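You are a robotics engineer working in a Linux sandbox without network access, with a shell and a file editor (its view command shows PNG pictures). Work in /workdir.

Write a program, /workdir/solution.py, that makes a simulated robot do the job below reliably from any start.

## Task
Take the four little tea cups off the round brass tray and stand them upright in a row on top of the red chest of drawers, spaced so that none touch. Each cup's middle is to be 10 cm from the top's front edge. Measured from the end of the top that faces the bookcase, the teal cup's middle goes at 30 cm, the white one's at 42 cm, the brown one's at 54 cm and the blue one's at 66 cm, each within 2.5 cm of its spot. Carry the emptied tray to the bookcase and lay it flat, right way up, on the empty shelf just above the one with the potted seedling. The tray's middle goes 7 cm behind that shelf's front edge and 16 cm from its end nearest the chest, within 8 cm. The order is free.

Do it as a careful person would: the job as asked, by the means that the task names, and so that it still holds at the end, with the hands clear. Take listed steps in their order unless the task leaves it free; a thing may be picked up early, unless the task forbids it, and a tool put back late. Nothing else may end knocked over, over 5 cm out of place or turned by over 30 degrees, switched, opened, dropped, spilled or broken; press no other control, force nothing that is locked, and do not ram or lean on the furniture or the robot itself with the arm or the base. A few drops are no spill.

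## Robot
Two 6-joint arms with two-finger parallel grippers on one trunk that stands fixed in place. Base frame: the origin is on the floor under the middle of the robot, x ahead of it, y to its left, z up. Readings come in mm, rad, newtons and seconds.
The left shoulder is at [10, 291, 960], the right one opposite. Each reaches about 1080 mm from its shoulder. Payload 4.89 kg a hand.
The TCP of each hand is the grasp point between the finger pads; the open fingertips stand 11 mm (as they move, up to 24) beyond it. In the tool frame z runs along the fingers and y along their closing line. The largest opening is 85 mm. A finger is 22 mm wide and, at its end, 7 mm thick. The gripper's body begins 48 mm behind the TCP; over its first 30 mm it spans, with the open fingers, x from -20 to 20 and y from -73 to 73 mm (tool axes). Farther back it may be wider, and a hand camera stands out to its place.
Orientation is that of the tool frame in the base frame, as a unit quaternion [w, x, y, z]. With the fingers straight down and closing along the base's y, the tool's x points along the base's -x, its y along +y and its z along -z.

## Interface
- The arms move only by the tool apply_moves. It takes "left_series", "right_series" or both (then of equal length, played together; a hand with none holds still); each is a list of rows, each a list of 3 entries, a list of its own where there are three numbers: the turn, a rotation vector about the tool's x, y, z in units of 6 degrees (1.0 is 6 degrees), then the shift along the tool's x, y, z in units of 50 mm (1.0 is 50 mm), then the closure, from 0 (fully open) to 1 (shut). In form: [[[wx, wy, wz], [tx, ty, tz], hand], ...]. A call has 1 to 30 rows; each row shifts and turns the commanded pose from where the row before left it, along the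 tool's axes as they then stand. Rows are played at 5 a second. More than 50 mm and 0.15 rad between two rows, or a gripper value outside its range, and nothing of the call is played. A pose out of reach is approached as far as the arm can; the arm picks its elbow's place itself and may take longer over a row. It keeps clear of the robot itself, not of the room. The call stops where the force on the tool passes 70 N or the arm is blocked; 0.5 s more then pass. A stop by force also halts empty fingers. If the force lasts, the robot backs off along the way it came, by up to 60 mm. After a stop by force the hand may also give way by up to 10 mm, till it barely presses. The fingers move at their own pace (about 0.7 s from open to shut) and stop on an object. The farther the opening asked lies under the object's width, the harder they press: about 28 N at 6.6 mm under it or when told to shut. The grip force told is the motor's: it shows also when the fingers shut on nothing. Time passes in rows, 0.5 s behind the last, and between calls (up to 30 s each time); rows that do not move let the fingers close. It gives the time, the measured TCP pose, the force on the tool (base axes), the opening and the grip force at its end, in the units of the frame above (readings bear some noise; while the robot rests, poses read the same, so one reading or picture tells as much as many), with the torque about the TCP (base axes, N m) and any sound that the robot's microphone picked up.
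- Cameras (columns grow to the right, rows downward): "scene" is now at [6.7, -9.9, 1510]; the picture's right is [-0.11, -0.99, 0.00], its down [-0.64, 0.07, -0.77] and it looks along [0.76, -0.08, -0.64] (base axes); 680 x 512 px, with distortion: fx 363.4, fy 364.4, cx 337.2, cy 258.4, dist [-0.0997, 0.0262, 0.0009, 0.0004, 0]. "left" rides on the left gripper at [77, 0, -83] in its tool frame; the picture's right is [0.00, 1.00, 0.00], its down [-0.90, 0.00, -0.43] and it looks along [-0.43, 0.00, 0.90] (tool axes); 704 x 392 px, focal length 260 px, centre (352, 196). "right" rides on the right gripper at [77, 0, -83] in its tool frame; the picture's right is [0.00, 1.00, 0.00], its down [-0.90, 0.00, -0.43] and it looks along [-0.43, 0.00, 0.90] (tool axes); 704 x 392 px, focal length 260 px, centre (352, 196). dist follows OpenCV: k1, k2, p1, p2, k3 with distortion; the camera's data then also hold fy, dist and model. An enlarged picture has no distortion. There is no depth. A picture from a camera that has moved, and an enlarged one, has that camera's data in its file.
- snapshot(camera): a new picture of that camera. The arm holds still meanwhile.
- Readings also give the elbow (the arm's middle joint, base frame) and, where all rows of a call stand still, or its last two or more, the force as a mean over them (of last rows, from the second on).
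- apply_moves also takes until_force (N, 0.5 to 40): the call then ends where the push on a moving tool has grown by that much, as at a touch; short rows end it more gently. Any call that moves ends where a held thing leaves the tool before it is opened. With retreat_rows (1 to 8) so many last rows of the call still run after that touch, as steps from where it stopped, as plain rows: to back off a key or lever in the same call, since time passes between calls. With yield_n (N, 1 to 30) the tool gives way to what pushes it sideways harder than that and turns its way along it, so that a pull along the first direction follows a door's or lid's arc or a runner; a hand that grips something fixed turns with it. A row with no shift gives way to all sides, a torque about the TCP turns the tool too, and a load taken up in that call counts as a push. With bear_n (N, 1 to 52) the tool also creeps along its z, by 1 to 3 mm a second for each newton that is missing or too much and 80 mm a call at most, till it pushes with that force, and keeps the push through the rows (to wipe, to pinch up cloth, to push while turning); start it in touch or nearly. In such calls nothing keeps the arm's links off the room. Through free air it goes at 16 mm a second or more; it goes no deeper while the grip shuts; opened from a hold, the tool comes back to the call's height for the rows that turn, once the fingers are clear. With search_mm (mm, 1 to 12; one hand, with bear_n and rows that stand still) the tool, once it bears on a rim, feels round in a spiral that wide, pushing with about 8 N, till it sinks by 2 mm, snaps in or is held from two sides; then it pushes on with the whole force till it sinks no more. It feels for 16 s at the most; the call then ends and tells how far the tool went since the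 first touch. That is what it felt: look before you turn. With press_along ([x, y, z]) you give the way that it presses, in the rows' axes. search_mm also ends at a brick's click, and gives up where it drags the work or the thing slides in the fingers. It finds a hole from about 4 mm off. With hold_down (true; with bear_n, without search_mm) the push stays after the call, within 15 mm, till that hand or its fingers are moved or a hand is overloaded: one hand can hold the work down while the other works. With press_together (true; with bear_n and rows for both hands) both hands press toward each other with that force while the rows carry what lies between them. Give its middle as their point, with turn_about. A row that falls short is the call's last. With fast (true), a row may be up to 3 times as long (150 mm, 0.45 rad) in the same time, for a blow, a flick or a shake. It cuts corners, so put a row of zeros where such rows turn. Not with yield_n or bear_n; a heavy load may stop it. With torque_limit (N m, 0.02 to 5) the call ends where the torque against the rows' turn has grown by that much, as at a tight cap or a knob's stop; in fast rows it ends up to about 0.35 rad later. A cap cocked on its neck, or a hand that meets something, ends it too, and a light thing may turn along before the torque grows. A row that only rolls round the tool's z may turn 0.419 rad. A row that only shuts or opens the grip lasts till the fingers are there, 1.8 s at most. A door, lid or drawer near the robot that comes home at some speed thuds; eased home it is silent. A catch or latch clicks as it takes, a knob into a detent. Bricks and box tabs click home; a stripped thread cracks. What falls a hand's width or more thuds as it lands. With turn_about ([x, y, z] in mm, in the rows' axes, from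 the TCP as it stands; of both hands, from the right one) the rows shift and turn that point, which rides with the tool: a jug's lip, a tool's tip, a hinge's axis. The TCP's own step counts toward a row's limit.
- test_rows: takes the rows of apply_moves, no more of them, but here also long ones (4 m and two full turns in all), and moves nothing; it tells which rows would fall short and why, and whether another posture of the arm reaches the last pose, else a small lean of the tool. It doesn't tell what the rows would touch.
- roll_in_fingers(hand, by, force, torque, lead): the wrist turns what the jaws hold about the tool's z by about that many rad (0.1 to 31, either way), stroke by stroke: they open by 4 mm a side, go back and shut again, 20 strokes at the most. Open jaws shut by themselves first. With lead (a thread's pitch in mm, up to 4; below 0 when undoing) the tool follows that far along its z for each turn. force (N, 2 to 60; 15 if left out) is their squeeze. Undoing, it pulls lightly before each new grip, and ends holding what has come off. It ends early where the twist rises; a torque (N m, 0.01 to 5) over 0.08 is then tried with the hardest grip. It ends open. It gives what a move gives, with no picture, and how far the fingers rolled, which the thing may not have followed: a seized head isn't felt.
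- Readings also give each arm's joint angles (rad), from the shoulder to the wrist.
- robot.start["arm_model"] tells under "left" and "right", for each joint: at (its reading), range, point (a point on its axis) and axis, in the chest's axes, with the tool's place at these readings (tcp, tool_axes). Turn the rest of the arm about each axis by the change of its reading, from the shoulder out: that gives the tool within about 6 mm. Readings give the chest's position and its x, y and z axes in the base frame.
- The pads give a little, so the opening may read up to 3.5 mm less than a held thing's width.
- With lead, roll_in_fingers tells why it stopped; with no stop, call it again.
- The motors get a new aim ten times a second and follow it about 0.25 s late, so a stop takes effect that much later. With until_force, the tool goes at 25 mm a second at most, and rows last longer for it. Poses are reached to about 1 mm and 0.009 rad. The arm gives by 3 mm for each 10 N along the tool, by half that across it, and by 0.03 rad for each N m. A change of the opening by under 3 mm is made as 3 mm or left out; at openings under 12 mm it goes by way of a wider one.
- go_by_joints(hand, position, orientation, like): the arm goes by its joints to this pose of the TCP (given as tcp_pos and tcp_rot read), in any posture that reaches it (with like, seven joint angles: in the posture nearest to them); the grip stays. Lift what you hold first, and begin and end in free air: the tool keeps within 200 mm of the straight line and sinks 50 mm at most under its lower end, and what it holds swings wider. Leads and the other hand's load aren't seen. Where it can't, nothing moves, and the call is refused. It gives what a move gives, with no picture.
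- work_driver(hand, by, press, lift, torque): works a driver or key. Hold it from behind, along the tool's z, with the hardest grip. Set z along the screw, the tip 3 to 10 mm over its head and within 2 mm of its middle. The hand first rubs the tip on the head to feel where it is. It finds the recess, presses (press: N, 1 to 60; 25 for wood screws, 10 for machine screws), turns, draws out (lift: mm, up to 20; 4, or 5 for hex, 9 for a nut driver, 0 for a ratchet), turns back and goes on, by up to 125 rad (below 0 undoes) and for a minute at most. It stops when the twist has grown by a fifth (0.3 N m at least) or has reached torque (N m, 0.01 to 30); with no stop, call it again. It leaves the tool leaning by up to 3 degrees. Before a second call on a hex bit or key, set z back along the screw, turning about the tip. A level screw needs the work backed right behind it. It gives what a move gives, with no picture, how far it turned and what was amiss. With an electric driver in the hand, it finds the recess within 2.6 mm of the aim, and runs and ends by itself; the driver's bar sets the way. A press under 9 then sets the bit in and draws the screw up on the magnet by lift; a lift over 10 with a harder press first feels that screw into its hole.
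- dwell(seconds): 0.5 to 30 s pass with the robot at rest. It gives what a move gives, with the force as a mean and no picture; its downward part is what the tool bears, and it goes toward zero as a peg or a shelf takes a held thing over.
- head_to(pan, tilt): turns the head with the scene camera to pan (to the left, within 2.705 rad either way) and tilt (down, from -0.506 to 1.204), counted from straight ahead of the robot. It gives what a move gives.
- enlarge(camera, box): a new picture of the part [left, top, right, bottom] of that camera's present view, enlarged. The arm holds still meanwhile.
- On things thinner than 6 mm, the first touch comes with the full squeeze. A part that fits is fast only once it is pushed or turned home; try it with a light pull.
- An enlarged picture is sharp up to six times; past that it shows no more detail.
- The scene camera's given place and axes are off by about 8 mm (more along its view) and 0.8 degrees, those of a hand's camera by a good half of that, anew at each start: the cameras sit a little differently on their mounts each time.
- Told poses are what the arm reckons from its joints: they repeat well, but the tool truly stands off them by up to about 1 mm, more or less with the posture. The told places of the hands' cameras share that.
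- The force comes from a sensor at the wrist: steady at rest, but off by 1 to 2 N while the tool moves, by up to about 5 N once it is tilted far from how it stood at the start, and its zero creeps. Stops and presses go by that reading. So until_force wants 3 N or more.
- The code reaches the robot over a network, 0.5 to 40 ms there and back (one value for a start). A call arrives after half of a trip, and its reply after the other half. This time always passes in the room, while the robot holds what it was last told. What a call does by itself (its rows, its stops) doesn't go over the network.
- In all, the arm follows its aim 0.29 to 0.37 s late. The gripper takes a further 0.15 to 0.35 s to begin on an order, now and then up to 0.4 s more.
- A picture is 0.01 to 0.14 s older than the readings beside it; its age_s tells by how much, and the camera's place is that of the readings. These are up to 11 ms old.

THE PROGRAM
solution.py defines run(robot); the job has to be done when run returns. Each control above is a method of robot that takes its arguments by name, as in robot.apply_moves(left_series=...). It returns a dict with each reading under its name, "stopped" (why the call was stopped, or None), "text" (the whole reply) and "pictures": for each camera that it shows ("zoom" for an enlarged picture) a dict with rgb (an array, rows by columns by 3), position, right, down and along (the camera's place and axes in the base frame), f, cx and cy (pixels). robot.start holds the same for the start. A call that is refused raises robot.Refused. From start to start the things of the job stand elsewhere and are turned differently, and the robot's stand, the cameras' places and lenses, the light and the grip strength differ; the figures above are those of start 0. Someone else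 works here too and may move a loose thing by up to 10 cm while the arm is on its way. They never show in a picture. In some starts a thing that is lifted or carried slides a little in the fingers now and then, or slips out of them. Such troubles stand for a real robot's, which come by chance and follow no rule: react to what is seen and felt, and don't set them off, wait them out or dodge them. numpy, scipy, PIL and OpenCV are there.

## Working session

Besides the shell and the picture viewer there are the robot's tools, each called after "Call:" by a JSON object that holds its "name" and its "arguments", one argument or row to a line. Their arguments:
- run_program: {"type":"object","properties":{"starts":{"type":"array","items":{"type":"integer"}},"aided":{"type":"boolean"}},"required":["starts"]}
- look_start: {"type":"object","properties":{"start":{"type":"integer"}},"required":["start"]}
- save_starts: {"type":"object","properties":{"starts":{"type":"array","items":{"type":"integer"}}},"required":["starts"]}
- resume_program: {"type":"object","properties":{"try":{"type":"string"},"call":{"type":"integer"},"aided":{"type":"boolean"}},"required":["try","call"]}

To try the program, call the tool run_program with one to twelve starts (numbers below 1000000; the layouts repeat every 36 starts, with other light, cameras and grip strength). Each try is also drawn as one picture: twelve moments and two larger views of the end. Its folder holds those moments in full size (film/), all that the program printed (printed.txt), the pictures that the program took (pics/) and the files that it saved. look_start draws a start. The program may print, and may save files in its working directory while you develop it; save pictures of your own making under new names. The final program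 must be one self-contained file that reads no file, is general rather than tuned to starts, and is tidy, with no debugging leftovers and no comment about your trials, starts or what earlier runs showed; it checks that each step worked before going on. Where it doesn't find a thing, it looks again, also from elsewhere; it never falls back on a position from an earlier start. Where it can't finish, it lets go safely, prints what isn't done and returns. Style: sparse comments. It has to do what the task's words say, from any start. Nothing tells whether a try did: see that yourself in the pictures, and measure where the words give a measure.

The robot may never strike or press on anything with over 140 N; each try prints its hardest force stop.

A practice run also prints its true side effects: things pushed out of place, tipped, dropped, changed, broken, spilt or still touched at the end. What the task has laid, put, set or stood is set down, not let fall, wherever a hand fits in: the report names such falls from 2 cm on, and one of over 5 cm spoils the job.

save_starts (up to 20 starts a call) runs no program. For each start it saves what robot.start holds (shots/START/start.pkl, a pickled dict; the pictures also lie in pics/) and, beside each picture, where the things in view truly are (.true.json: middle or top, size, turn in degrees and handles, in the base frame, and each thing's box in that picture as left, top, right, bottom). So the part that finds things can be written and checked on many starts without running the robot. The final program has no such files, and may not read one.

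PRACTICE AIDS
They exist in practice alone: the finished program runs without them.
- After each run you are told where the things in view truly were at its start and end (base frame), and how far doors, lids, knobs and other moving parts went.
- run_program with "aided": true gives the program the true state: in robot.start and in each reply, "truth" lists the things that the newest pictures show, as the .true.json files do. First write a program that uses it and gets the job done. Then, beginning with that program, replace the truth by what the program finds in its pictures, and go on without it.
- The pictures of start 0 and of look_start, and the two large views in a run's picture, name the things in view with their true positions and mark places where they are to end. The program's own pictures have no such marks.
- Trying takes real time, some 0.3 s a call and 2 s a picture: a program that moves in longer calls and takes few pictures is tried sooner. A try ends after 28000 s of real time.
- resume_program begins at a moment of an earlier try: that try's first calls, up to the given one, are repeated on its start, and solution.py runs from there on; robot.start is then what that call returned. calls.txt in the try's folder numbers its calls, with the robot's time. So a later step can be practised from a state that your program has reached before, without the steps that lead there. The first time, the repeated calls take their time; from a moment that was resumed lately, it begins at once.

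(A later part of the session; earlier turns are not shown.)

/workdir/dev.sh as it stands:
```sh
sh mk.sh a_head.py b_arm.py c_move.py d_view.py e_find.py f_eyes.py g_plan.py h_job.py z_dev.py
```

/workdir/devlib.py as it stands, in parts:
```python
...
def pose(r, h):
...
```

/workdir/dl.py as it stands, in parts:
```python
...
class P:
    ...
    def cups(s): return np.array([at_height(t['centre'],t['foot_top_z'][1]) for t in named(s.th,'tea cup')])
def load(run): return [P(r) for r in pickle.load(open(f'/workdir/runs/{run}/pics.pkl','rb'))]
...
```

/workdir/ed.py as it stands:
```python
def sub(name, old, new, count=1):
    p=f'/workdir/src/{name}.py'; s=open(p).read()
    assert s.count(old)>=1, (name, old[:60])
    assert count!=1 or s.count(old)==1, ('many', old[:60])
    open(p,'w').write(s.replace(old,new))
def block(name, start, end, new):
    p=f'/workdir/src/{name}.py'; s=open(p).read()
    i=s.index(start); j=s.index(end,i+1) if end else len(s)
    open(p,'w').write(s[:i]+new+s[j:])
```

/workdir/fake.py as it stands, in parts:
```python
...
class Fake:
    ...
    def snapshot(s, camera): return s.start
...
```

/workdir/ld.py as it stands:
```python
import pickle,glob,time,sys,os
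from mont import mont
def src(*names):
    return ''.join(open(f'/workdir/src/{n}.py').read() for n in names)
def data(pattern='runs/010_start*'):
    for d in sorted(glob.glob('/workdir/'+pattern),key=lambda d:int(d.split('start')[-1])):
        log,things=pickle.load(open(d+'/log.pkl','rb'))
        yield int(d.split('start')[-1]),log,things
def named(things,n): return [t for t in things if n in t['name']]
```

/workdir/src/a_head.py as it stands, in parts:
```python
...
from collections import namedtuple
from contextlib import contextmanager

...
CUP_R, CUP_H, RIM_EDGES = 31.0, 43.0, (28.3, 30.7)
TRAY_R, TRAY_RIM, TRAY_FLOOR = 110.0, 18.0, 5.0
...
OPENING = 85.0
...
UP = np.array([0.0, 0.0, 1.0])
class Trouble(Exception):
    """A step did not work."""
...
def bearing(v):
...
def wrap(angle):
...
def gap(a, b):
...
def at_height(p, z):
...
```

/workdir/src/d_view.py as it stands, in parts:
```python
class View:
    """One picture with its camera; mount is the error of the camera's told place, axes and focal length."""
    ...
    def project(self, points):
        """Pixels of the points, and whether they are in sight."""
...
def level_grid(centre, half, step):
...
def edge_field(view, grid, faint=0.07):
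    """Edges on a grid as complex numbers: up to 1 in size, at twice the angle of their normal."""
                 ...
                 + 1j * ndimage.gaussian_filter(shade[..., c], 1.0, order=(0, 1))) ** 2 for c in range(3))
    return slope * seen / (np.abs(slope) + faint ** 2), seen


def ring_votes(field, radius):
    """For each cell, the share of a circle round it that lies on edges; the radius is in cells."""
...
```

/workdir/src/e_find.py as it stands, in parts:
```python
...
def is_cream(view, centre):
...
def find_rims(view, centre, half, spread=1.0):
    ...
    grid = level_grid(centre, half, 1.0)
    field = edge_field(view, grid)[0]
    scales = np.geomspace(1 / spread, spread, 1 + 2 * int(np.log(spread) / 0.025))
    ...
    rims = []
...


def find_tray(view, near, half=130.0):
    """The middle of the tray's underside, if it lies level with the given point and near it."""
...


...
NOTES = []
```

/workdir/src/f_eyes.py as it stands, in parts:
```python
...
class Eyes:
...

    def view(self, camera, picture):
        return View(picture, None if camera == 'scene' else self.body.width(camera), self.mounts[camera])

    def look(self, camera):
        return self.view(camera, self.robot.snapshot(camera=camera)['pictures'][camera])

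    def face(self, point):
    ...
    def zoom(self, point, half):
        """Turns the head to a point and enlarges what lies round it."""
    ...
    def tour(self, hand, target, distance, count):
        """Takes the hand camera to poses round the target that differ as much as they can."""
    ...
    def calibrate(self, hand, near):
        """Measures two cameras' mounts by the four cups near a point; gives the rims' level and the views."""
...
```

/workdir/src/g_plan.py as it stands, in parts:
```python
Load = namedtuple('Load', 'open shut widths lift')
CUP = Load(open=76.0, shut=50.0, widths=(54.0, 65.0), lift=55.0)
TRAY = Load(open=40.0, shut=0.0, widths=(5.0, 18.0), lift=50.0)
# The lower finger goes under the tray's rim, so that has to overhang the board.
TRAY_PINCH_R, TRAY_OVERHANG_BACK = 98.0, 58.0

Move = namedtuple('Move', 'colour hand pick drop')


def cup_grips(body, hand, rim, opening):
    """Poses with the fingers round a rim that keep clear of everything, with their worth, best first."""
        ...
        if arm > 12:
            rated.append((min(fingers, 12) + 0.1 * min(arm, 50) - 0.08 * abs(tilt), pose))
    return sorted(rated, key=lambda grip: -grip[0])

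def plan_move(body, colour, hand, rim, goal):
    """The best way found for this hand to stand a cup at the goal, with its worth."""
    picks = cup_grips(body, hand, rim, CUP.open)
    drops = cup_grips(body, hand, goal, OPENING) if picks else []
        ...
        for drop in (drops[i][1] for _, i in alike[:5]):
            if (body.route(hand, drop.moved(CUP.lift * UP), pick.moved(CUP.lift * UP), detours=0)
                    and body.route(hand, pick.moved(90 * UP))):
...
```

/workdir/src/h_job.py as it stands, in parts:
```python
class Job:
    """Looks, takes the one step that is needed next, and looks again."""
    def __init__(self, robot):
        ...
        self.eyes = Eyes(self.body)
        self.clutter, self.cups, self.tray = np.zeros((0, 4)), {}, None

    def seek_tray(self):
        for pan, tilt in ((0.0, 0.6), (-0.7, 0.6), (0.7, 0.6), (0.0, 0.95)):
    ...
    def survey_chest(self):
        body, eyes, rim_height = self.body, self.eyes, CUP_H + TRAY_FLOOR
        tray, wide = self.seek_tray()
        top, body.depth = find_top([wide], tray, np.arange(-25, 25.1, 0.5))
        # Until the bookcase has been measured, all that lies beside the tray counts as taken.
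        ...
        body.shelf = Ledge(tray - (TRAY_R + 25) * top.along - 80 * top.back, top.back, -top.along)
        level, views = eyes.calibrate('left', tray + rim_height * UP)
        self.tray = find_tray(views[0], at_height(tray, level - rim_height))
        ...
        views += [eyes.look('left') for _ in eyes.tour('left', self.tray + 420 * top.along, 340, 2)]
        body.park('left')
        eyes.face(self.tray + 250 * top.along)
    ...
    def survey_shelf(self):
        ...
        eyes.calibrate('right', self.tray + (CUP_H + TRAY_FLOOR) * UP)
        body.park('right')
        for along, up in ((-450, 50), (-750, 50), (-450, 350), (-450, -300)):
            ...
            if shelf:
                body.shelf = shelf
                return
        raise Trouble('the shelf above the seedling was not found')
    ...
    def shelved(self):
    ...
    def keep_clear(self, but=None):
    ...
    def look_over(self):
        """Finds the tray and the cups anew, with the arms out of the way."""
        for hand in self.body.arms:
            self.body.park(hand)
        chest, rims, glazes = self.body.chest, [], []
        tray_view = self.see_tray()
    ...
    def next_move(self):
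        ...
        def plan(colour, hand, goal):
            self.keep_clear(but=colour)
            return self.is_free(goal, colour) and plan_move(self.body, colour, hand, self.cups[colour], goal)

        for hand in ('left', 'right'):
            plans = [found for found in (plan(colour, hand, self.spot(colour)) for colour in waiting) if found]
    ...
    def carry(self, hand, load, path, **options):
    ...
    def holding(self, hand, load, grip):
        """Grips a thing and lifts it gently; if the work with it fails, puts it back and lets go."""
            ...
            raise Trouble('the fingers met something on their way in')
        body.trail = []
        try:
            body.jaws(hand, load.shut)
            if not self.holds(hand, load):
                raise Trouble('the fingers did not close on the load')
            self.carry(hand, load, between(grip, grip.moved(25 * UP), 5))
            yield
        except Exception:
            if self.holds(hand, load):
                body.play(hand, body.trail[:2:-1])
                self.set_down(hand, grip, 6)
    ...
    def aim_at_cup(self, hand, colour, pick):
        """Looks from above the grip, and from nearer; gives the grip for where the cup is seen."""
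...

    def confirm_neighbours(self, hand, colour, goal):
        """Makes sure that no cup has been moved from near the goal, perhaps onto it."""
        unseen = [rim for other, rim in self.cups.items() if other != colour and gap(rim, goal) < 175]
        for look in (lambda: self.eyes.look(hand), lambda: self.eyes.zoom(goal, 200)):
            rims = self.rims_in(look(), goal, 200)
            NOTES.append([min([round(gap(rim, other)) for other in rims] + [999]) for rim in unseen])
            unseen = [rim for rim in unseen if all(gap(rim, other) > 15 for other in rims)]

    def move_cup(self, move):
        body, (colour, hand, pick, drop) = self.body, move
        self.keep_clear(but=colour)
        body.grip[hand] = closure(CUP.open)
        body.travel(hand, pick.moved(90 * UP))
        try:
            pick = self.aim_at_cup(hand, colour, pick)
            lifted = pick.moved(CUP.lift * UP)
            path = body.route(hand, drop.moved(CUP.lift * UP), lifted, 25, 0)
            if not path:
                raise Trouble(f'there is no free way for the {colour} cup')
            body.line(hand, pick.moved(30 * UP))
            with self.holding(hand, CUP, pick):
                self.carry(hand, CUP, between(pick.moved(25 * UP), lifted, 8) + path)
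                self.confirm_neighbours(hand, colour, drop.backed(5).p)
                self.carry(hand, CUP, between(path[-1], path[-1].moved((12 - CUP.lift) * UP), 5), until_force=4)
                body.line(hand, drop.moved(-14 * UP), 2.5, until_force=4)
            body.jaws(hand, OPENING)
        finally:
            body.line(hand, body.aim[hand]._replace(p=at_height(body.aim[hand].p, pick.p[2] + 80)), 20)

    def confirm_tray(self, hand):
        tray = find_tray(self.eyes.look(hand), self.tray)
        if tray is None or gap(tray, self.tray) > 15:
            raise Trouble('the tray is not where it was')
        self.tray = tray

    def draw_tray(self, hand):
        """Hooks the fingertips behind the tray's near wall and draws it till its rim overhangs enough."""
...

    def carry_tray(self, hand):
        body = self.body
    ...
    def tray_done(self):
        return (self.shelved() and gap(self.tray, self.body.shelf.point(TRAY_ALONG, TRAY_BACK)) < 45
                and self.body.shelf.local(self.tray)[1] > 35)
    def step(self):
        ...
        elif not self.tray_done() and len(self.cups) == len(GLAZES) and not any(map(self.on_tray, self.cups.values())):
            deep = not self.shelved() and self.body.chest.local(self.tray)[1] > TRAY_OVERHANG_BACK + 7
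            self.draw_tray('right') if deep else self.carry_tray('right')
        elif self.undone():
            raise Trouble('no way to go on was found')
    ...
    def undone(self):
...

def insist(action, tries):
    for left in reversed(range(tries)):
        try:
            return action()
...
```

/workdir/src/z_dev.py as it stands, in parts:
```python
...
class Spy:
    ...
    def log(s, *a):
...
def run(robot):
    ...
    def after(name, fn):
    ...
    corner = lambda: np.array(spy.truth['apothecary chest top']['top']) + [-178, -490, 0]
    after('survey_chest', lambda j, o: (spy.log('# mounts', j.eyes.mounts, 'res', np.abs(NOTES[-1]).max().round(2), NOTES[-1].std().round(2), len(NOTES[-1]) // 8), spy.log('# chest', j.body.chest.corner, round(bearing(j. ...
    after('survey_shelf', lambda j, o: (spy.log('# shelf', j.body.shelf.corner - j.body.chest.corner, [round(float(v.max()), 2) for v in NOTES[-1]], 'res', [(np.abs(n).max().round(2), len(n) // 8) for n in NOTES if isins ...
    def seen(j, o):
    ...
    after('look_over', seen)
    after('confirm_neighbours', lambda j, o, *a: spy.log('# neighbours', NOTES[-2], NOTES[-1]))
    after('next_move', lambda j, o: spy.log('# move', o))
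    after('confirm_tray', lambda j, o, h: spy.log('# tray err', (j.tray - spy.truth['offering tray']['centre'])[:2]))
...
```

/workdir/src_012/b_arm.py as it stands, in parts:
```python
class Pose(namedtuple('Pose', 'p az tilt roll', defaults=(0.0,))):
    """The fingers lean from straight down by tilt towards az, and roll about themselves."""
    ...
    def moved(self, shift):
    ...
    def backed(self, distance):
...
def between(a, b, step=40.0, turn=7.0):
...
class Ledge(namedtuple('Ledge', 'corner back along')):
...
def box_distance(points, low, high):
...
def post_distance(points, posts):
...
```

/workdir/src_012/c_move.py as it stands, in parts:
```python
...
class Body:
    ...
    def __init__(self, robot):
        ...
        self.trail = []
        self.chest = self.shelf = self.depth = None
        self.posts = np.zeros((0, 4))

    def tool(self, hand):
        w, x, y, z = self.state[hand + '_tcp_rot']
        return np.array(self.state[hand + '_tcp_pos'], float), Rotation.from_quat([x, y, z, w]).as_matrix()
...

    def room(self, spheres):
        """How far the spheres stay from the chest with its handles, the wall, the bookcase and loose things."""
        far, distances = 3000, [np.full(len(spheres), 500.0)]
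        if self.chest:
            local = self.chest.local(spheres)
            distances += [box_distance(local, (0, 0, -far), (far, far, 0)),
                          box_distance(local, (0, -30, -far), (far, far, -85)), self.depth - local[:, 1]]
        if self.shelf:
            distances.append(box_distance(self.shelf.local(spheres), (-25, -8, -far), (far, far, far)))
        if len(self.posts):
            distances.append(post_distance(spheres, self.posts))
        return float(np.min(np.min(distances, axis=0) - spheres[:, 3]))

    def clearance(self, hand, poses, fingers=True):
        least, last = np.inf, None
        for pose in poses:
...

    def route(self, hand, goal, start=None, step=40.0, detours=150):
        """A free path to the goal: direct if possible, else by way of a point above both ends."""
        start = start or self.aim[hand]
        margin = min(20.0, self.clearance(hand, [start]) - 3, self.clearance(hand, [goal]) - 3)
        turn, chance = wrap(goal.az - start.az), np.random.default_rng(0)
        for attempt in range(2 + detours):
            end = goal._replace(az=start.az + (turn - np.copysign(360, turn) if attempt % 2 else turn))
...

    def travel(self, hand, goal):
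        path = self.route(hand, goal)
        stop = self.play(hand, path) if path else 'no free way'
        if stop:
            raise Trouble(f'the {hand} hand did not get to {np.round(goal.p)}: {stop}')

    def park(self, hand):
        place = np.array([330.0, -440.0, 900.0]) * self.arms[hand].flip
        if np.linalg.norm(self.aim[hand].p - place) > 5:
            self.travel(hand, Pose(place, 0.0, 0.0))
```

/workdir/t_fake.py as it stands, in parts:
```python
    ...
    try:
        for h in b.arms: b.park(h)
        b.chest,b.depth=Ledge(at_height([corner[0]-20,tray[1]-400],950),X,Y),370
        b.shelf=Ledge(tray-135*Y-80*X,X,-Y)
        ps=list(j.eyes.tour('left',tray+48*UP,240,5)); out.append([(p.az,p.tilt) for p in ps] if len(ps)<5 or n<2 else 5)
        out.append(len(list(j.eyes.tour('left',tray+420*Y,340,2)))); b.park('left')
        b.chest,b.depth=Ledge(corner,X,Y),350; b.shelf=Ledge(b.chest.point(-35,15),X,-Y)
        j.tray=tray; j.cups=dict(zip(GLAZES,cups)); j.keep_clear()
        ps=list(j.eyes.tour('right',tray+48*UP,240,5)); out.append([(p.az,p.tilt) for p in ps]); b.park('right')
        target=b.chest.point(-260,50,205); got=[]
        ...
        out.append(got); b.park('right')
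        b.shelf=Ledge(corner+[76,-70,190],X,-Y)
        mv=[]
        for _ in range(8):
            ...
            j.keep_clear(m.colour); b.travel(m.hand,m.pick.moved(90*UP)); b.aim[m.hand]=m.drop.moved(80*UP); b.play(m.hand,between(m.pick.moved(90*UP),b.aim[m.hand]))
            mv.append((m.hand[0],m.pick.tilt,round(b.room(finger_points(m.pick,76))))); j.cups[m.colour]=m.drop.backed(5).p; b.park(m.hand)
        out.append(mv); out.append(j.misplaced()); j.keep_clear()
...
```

```bash
cd /workdir && cat > e6.py <<'E'
from ed import *
sub('a_head','import contextmanager','import contextmanager, suppress')
# body
sub('c_move',"""        self.chest = self.shelf = self.depth = None
        self.posts = np.zeros((0, 4))
""","""        self.chest = self.shelf = self.depth = None
        self.headroom = 0.0
        self.neck = np.array([[*robot.start['chest position'][:2], 2000.0, 35.0]])
        self.posts = np.zeros((0, 4))
""")
block('c_move','    def room(','    def clearance(','''    def room(self, spheres):
        """How far the spheres stay from the robot's neck, loose things, the chest, the wall and the bookcase."""
        far, distances = 3000, [post_distance(spheres, np.vstack([self.neck, self.posts]))]
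        if self.chest:
            local = self.chest.local(spheres)
            distances += [box_distance(local, (0, 0, -far), (far, far, 0)),
                          box_distance(local, (0, -30, -far), (far, far, -85)), self.depth - local[:, 1]]
        if self.shelf:
            local = self.shelf.local(spheres)
            distances += [box_distance(local, (-25, -8, -far), (0, far, far)),
                          box_distance(local, (-25, -8, -far), (far, far, 0)),
                          box_distance(local, (-25, -8, self.headroom), (far, far, far))]
        return float(np.min(np.min(distances, axis=0) - spheres[:, 3]))

''')
sub('c_move','''    def route(self, hand, goal, start=None, step=40.0, detours=150):
        """A free path to the goal: direct if possible, else by way of a point above both ends."""''',
'''    def route(self, hand, goal, start=None, step=40.0, attempts=range(150)):
        """A free path to the goal. The first two attempts go direct, the rest by way of a point above both ends."""''')
sub('c_move','np.random.default_rng(0)\n        for attempt in range(2 + detours):','np.random.default_rng(attempts[0])\n        for attempt in attempts:')
block('c_move','    def travel(',None,'''    def travel(self, hand, goal):
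        for first in (0, 30, 60):
            path = self.route(hand, goal, attempts=range(first, first + 150))
            if path and not self.play(hand, path):
                return
        raise Trouble(f'the {hand} hand found no way to {np.round(goal.p)}')

    def park(self):
        for hand, arm in self.arms.items():
            place = np.array([330.0, -440.0, 900.0]) * arm.flip
            if np.linalg.norm(self.aim[hand].p - place) > 5:
                self.travel(hand, Pose(place, 0.0, 0.0))
''')
# finding
sub('e_find','def find_tray(','''def has_sunk(view, rim):
    """Whether a held cup's rim fits better well below where it was gripped."""
    votes = [ring_votes(edge_field(view, level_grid(rim - drop * UP, 42, 1.0)), np.mean(RIM_EDGES))[38:47, 38:47].max()
             for drop in range(-2, 27, 2)]
    return max(votes[7:]) > max(votes[:4]) + 0.1


def find_tray(''')
sub('e_find','edge_field(view, grid)[0]','edge_field(view, grid)',0)
sub('d_view','faint ** 2), seen','faint ** 2)')
sub('f_eyes','''    def view(self, camera, picture):
        return View(picture, None if camera == 'scene' else self.body.width(camera), self.mounts[camera])

    def look(self, camera):
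        return self.view(camera, self.robot.snapshot(camera=camera)['pictures'][camera])
''','''    def view(self, camera, picture, masked=True):
        return View(picture, self.body.width(camera) if masked and camera != 'scene' else None, self.mounts[camera])

    def look(self, camera, masked=True):
        return self.view(camera, self.robot.snapshot(camera=camera)['pictures'][camera], masked)
''')
# plans
sub('g_plan','lift=55.0','lift=60.0')
sub('g_plan','TRAY_PINCH_R, TRAY_OVERHANG_BACK = 98.0, 58.0\n','TRAY_PINCH_R, TRAY_OVERHANG_BACK = 98.0, 58.0\nSHELF_HEADROOM = 240.0\n')
sub('g_plan','def cup_grips(body, hand, rim, opening):','def cup_grips(body, hand, rim, opening, failed=()):')
sub('g_plan','''            rated.append((min(fingers, 12) + 0.1 * min(arm, 50) - 0.08 * abs(tilt), pose))''',
'''            tried = sum(gap(pose.p, other.p) < 20 and abs(wrap(az - other.az)) < 25 for other in failed)
            rated.append((min(fingers, 12) + 0.1 * min(arm, 50) - 0.08 * abs(tilt) - 5 * tried, pose))''')
sub('g_plan','def plan_move(body, colour, hand, rim, goal):','def plan_move(body, colour, hand, rim, goal, failed):')
sub('g_plan','cup_grips(body, hand, rim, CUP.open)','cup_grips(body, hand, rim, CUP.open, failed)')
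sub('g_plan','detours=0)','attempts=range(2))')
# job
sub('h_job','''        self.clutter, self.cups, self.tray = np.zeros((0, 4)), {}, None
''','''        self.clutter, self.cups, self.tray = np.zeros((0, 4)), {}, None
        self.failed_grips = []
''')
sub('h_job','        tray, wide = self.seek_tray()\n','        body.park()\n        tray, wide = self.seek_tray()\n')
sub('h_job',"        level, views = eyes.calibrate(","        body.posts = np.array([[*(tray + (rim_height + 30) * UP), TRAY_R]])\n        level, views = eyes.calibrate(")
sub('h_job',"body.park('left')","body.park()")
sub('h_job',"body.park('right')","body.park()")
sub('h_job',"                body.shelf = shelf\n","                body.shelf, body.headroom = shelf, SHELF_HEADROOM\n")
sub('h_job',"""        for hand in self.body.arms:
            self.body.park(hand)
""","        self.body.park()\n")
sub('h_job','self.cups[colour], goal)\n\n        for hand','self.cups[colour], goal,\n                                                            self.failed_grips)\n\n        for hand')
sub('h_job','''        body.trail = []
        try:
            body.jaws(hand, load.shut)''','''        lifted, body.trail = grip.moved(25 * UP), []
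        try:
            body.jaws(hand, load.shut)''')
sub('h_job','between(grip, grip.moved(25 * UP), 5))\n','between(grip, lifted, 5))\n')
sub('h_job','body.trail[:2:-1]','body.trail[:3:-1]')
sub('h_job','        lifted, body.trail = grip.moved(25 * UP), []','        body.trail = []')
sub('h_job','between(grip, lifted, 5))\n','between(grip, grip.moved(25 * UP), 5))\n')
block('h_job','    def confirm_neighbours','    def confirm_tray','''    def confirm_neighbours(self, hand, colour, goal):
        """Makes sure that no cup near the goal has left its place, perhaps for the goal."""
        near = [rim for other, rim in self.cups.items() if other != colour and gap(rim, goal) < 175]
        views = [self.eyes.zoom(goal, 200), self.eyes.look(hand)] if near else []
        for rim, view in itertools.product(near, views):
            if view.project(rim)[1] and not is_cream(view, rim):
                raise Trouble(f"a cup near the {colour} one's place has been moved")

    def move_cup(self, move):
        body, (colour, hand, pick, drop) = self.body, move
        self.keep_clear(but=colour)
        self.failed_grips.append(pick)
        body.grip[hand] = closure(CUP.open)
        body.travel(hand, pick.moved(90 * UP))
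        try:
            pick = self.aim_at_cup(hand, colour, pick)
            lifted = pick.moved(CUP.lift * UP)
            path = body.route(hand, drop.moved(CUP.lift * UP), lifted, 25, range(2))
            if not path:
                raise Trouble(f'there is no free way for the {colour} cup')
            body.line(hand, pick.moved(30 * UP))
            with self.holding(hand, CUP, pick):
                self.carry(hand, CUP, between(body.aim[hand], lifted, 8))
                if has_sunk(self.eyes.look(hand, masked=False), lifted.backed(5).p):
                    raise Trouble(f'the {colour} cup slid down in the fingers')
                self.carry(hand, CUP, path)
                self.confirm_neighbours(hand, colour, drop.backed(5).p)
                self.carry(hand, CUP, between(path[-1], path[-1].moved((12 - CUP.lift) * UP), 5), until_force=4)
                body.line(hand, drop.moved(-14 * UP), 2.5, until_force=4)
            body.jaws(hand, OPENING)
            self.failed_grips.clear()
        finally:
            body.line(hand, body.aim[hand]._replace(p=at_height(body.aim[hand].p, pick.p[2] + 80)), 20)

''')
block('h_job','    def draw_tray','    def carry_tray','''    def draw_tray(self, hand, board):
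        """Hooks the fingertips behind the tray's near wall and draws it till its rim overhangs the board enough."""
        body = self.body

        def hook(turn, tilt):
            return Pose(self.tray - (70 + 0.3 * (tilt - 15)) * board.back + 26 * UP, bearing(board.back) + turn, tilt)

        def room(lean):
            return min(25, body.clearance(hand, [hook(*lean), hook(*lean).moved(70 * UP)], fingers=False))

        lean = max(((turn, tilt) for tilt in (15, 28, 40) for turn in (0, -15, 15, -30, 30)), key=room)
        body.grip[hand] = closure(TRAY.open)
        body.travel(hand, hook(*lean).moved(70 * UP))
        self.confirm_tray(hand)
        body.line(hand, hook(*lean).moved(25 * UP))
        body.line(hand, hook(*lean).moved(-12 * UP), 3, until_force=4)
        if body.aim[hand].p[2] < hook(*lean).p[2] + 10:
            pull = (board.local(self.tray)[1] - TRAY_OVERHANG_BACK + 17) * board.back
            body.line(hand, body.aim[hand].moved(3 * UP))
            body.line(hand, body.aim[hand].moved(-pull), 5, until_force=15)
            self.tray = self.tray - pull
        body.line(hand, body.aim[hand].moved(8 * board.back))
        body.line(hand, body.aim[hand].moved(60 * UP))

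''')
sub('h_job','TRAY_BACK)) < 45','TRAY_BACK)) < 55')
sub('h_job','''            deep = not self.shelved() and self.body.chest.local(self.tray)[1] > TRAY_OVERHANG_BACK + 7
            self.draw_tray('right') if deep else self.carry_tray('right')
''','''            board = self.body.shelf if self.shelved() else self.body.chest
            if board.local(self.tray)[1] > TRAY_OVERHANG_BACK + 7:
                self.draw_tray('right', board)
            else:
                self.carry_tray('right')
''')
block('h_job','\n\ndef insist',None,'''
    def insist(self, action, tries):
        for left in reversed(range(tries)):
            try:
                return action()
            except (Trouble, self.robot.Refused) as trouble:
                if not left:
                    raise Trouble(trouble) from None
                print(f'Trying again, as {trouble}.')


def run(robot):
    job = Job(robot)
    try:
        job.insist(job.survey_chest, 4)
        job.insist(job.survey_shelf, 4)
        for _ in range(24):
            if not job.insist(job.step, 7):
                break
    except Trouble as trouble:
        print(f'Stopped, as {trouble}.')
    with suppress(Trouble, robot.Refused):
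        job.body.park()
    print('Not done: ' + '; '.join(job.undone()) if job.undone() else 'Done.')
''')
sub('z_dev',"    after('confirm_neighbours', lambda j, o, *a: spy.log('# neighbours', NOTES[-2], NOTES[-1]))\n","")
sub('z_dev',"len(NOTES[-1]) // 8","len(NOTES[-1]) // 12")
sub('z_dev',"len(n) // 8","len(n) // 12")
E
python e6.py && sh dev.sh && cat > t28.py <<'E'
from dl import *
M=pickle.load(open('mounts3.pkl','rb')); fa=hit=n=m=0
for d in sorted(glob.glob('runs/013_start*')):
    run=d[5:]; ps=[p for p in load(run) if 'confirm_neighbours' in p.who]
    for a,b in zip(ps[::2],ps[1::2]):
        vs=[p.view(M[run][0][p.cam]) for p in (a,b)]; cups=a.cups(); held=max(cups,key=lambda c:c[2]); goal=at_height(held,993)
        gone=lambda q:[bool(v.project(q)[1] and not is_cream(v,q)) for v in vs]
        for c in cups:
            if 1<gap(c,goal)<175:
                n+=1
                if any(gone(c)): fa+=1; print('false',run,a.n,gone(c))
        for q in (goal+120*Y,goal-120*Y):
            if min(gap(q,c) for c in cups)>60: m+=1; hit+=any(gone(q))
print(fa,n,hit,m)
E
python t28.py; sed -i "s/for h in b.arms: b.park(h)/b.park()/; s/b.park('left')/b.park()/g; s/b.park('right')/b.park()/g; s/b.park(m.hand)/b.park()/" t_fake.py; python - <<'E'
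s=open('/workdir/t_fake.py').read()
s=s.replace("b.shelf=Ledge(corner+[76,-70,190],X,-Y)\n","b.shelf=Ledge(corner+[76,-70,190],X,-Y); b.headroom=240\n").replace("        ps=list(j.eyes.tour('left',tray+48*UP,240,5))","        b.posts=np.array([[*(tray+78*UP),110]]); ps=list(j.eyes.tour('left',tray+48*UP,240,5))").replace("out.append([(p.az,p.tilt) for p in ps]); b.park()","out.append(len(ps)); b.park()")
open('/workdir/t_fake.py','w').write(s)
E
(python t_fake.py $(seq 0 17) > f1.txt &  python t_fake.py $(seq 18 35) > f2.txt; wait); cat f1.txt f2.txt | cut -c1-190
```

```text
0 34 52 53
0 [ 639. -240.] [(165, -35), (-75, 20), (0, 20), (75, -35), (120, -20)] 2 5 [5, -25, -5] [('l', 0, 20), ('l', 0, 28), ('l', 0, 28), ('l', 12, 26)] [] 72 21 (-28, 0, -12, 28.0) 80.0 5s
1 [ 589. -290.] [(165, -35), (-75, 20), (0, 20), (75, -35), (120, -20)] 2 5 [5, -25, -5] [('l', 0, 22), ('l', 0, 28), ('l', 12, 19), ('l', 22, 25)] [] 70 21 (-30, 0, -12, 28.0) 80.0 6s
2 [ 639. -290.] 5 2 5 [5, -25, -5] [('l', 0, 20), ('l', 12, 22), ('l', 12, 17), ('l', -25, 25)] [] 70 21 (-30, 0, -12, 28.0) 80.0 5s
3 [ 589. -240.] 5 2 5 [5, -25, 25] [('l', 0, 17), ('l', 0, 28), ('l', 12, 26), ('l', 12, 26)] [] 70 21 (-30, 0, -12, 28.0) 80.0 6s
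4 [ 589. -290.] 5 2 5 [5, -25, -5] [('l', 0, 18), ('l', 0, 28), ('l', 0, 27), ('l', 12, 26)] [] 72 21 (-30, 0, -12, 28.0) 80.0 5s
5 [ 589. -140.] 5 2 5 [5, -25, -20] [('l', 0, 18), ('l', 0, 28), ('l', 12, 20), ('l', 12, 26)] [] 70 21 (-24, 8, -12, 28.0) 80.0 5s
6 [ 689. -240.] 5 2 5 [5, -25, 10] [('l', 12, 15), ('l', -15, 26), ('l', -35, 12), ('l', -35, 21)] [] 70 21 (-24, 0, -12, 28.0) 80.0 5s
7 [ 689. -190.] 5 2 5 [5, -25, 10] [('l', 0, 20), ('l', 12, 21), ('l', -15, 25), ('l', -35, 25)] [] 70 21 (-24, 0, -12, 28.0) 80.0 5s
8 [ 589. -190.] 5 2 5 [5, -25, 25] [('l', 0, 20), ('l', 0, 28), ('l', 0, 28), ('l', 0, 28)] [] 72 21 (-28, 2, -12, 28.0) 80.0 6s
9 [ 639. -190.] 5 2 5 [5, -25, 10] [('l', 0, 17), ('l', 0, 25), ('l', 12, 26), ('l', -15, 26)] [] 70 21 (-26, 0, -12, 28.0) 80.0 5s
10 [ 589. -290.] 5 2 5 [5, -25, -5] [('l', 0, 21), ('l', 12, 26), ('l', 22, 12), ('l', 22, 25)] [] 70 21 (-30, 0, -12, 28.0) 80.0 6s
11 [ 589. -340.] 5 2 5 [5, -25, 25] [('l', 0, 18), ('l', 12, 16), ('l', 12, 26), ('l', 22, 25)] [] 72 21 (-30, 0, -12, 28.0) 80.0 6s
12 [ 639. -240.] 5 2 5 [5, -25, -5] [('l', 12, 17), ('l', 12, 14), ('l', 22, 18), ('l', -35, 25)] [] 70 21 (-28, 0, -12, 28.0) 80.0 5s
13 [ 639. -340.] 5 1 5 [5, -25, -5] [('l', -35, 13), ('l', -15, 26), ('l', -35, 8), ('l', -35, 25)] [] 70 21 (-30, 0, -12, 28.0) 80.0 5s
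14 [ 639. -340.] 5 2 5 [5, -25, -5] [('l', 22, 15), ('l', -15, 26), ('l', -35, 7), ('r', -35, 25)] [] 70 21 (-30, 0, -12, 28.0) 80.0 4s
15 [ 639. -190.] 5 2 5 [5, -25, 10] [('l', 0, 20), ('l', 0, 28), ('l', 0, 28), ('l', 12, 26)] [] 72 21 (-26, 0, -12, 28.0) 80.0 4s
16 [ 589. -340.] 5 2 5 [5, -25, 25] [('l', 12, 13), ('l', 12, 26), ('l', 22, 17), ('l', -35, 25)] [] 70 21 (-30, 0, -12, 28.0) 80.0 6s
17 [ 639. -240.] 5 2 5 [5, -25, -5] [('l', 0, 20), ('l', 0, 28), ('l', 0, 28), ('l', 12, 26)] [] 72 21 (-28, 0, -12, 28.0) 80.0 5s
18 [ 589. -240.] 5 2 5 [5, -25, 25] [('l', 0, 20), ('l', 0, 28), ('l', 0, 28), ('l', 12, 26)] [] 72 21 (-30, 0, -12, 28.0) 80.0 5s
19 [ 589. -290.] 5 2 5 [5, -25, -5] [('l', 0, 22), ('l', 12, 24), ('l', 12, 26), ('l', 22, 25)] [] 70 21 (-30, 0, -12, 28.0) 80.0 6s
20 [ 639. -290.] 5 2 5 [5, -25, -5] [('l', 12, 12), ('l', 12, 26), ('l', -15, 26), ('l', -35, 25)] [] 71 21 (-30, 0, -12, 28.0) 80.0 5s
21 [ 589. -240.] 5 2 5 [5, -25, 25] [('l', 0, 17), ('l', 0, 25), ('l', 12, 16), ('l', -15, 26)] [] 71 21 (-30, 0, -12, 28.0) 80.0 6s
22 [ 589. -140.] 5 2 5 [5, -25, -20] [('l', 0, 20), ('l', 0, 28), ('l', 0, 28), ('l', 0, 28)] [] 70 21 (-24, 8, -12, 28.0) 80.0 6s
23 [ 589. -190.] 5 2 5 [5, -25, 25] [('l', 0, 17), ('l', 0, 28), ('l', -15, 26), ('l', 12, 26)] [] 70 21 (-28, 2, -12, 28.0) 80.0 6s
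24 [ 589. -240.] 5 2 5 [5, -25, 25] [('l', 0, 20), ('l', 0, 28), ('l', 0, 28), ('l', 12, 26)] [] 72 21 (-30, 0, -12, 28.0) 80.0 5s
25 [ 589. -240.] 5 2 5 [5, -25, 25] [('l', 0, 15), ('l', 12, 26), ('l', 12, 15), ('l', -15, 26)] [] 70 21 (-30, 0, -12, 28.0) 80.0 5s
26 [ 639. -240.] 5 2 5 [5, -25, -5] [('l', 0, 20), ('l', 0, 28), ('l', 0, 28), ('l', 12, 26)] [] 72 21 (-28, 0, -12, 28.0) 80.0 5s
27 [ 589. -190.] 5 2 5 [5, -25, 25] [('l', 0, 22), ('l', 0, 28), ('l', 0, 27), ('l', 12, 26)] [] 70 21 (-28, 2, -12, 28.0) 80.0 5s
28 [ 639. -190.] 5 2 5 [5, -25, 10] [('l', 0, 21), ('l', 0, 28), ('l', 12, 17), ('l', -15, 26)] [] 70 21 (-26, 0, -12, 28.0) 80.0 5s
29 [ 639. -290.] 5 2 5 [5, -25, -5] [('l', 0, 17), ('l', 12, 13), ('l', 12, 15), ('l', 22, 25)] [] 70 21 (-30, 0, -12, 28.0) 80.0 5s
30 [ 589. -140.] 5 2 5 [5, -25, -20] [('l', 0, 20), ('l', 0, 28), ('l', 0, 26), ('l', 12, 26)] [] 70 21 (-24, 8, -12, 28.0) 80.0 5s
31 [ 589. -190.] 5 2 5 [5, -25, 25] [('l', 0, 16), ('l', 0, 28), ('l', 0, 23), ('l', 12, 26)] [] 70 21 (-28, 2, -12, 28.0) 80.0 6s
32 [ 639. -290.] 5 2 5 [5, -25, -5] [('l', 12, 17), ('l', 22, 18), ('l', 22, 25), ('l', -35, 25)] [] 70 21 (-30, 0, -12, 28.0) 80.0 5s
33 [ 689. -240.] 5 2 5 [5, -25, 10] [('l', 12, 17), ('l', -15, 26), ('l', 22, 15), ('l', -35, 25)] [] 70 21 (-24, 0, -12, 28.0) 80.0 4s
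34 [ 639. -340.] 5 1 5 [5, -25, -5] [('l', 22, 13), ('l', 12, 26), ('l', -35, 7), ('l', -35, 25)] [] 70 21 (-30, 0, -12, 28.0) 80.0 5s
35 [ 639. -290.] 5 2 5 [5, -25, -5] [('l', 12, 19), ('l', -15, 26), ('l', 22, 13), ('l', -35, 25)] [] 70 21 (-30, 0, -12, 28.0) 80.0 5s
```

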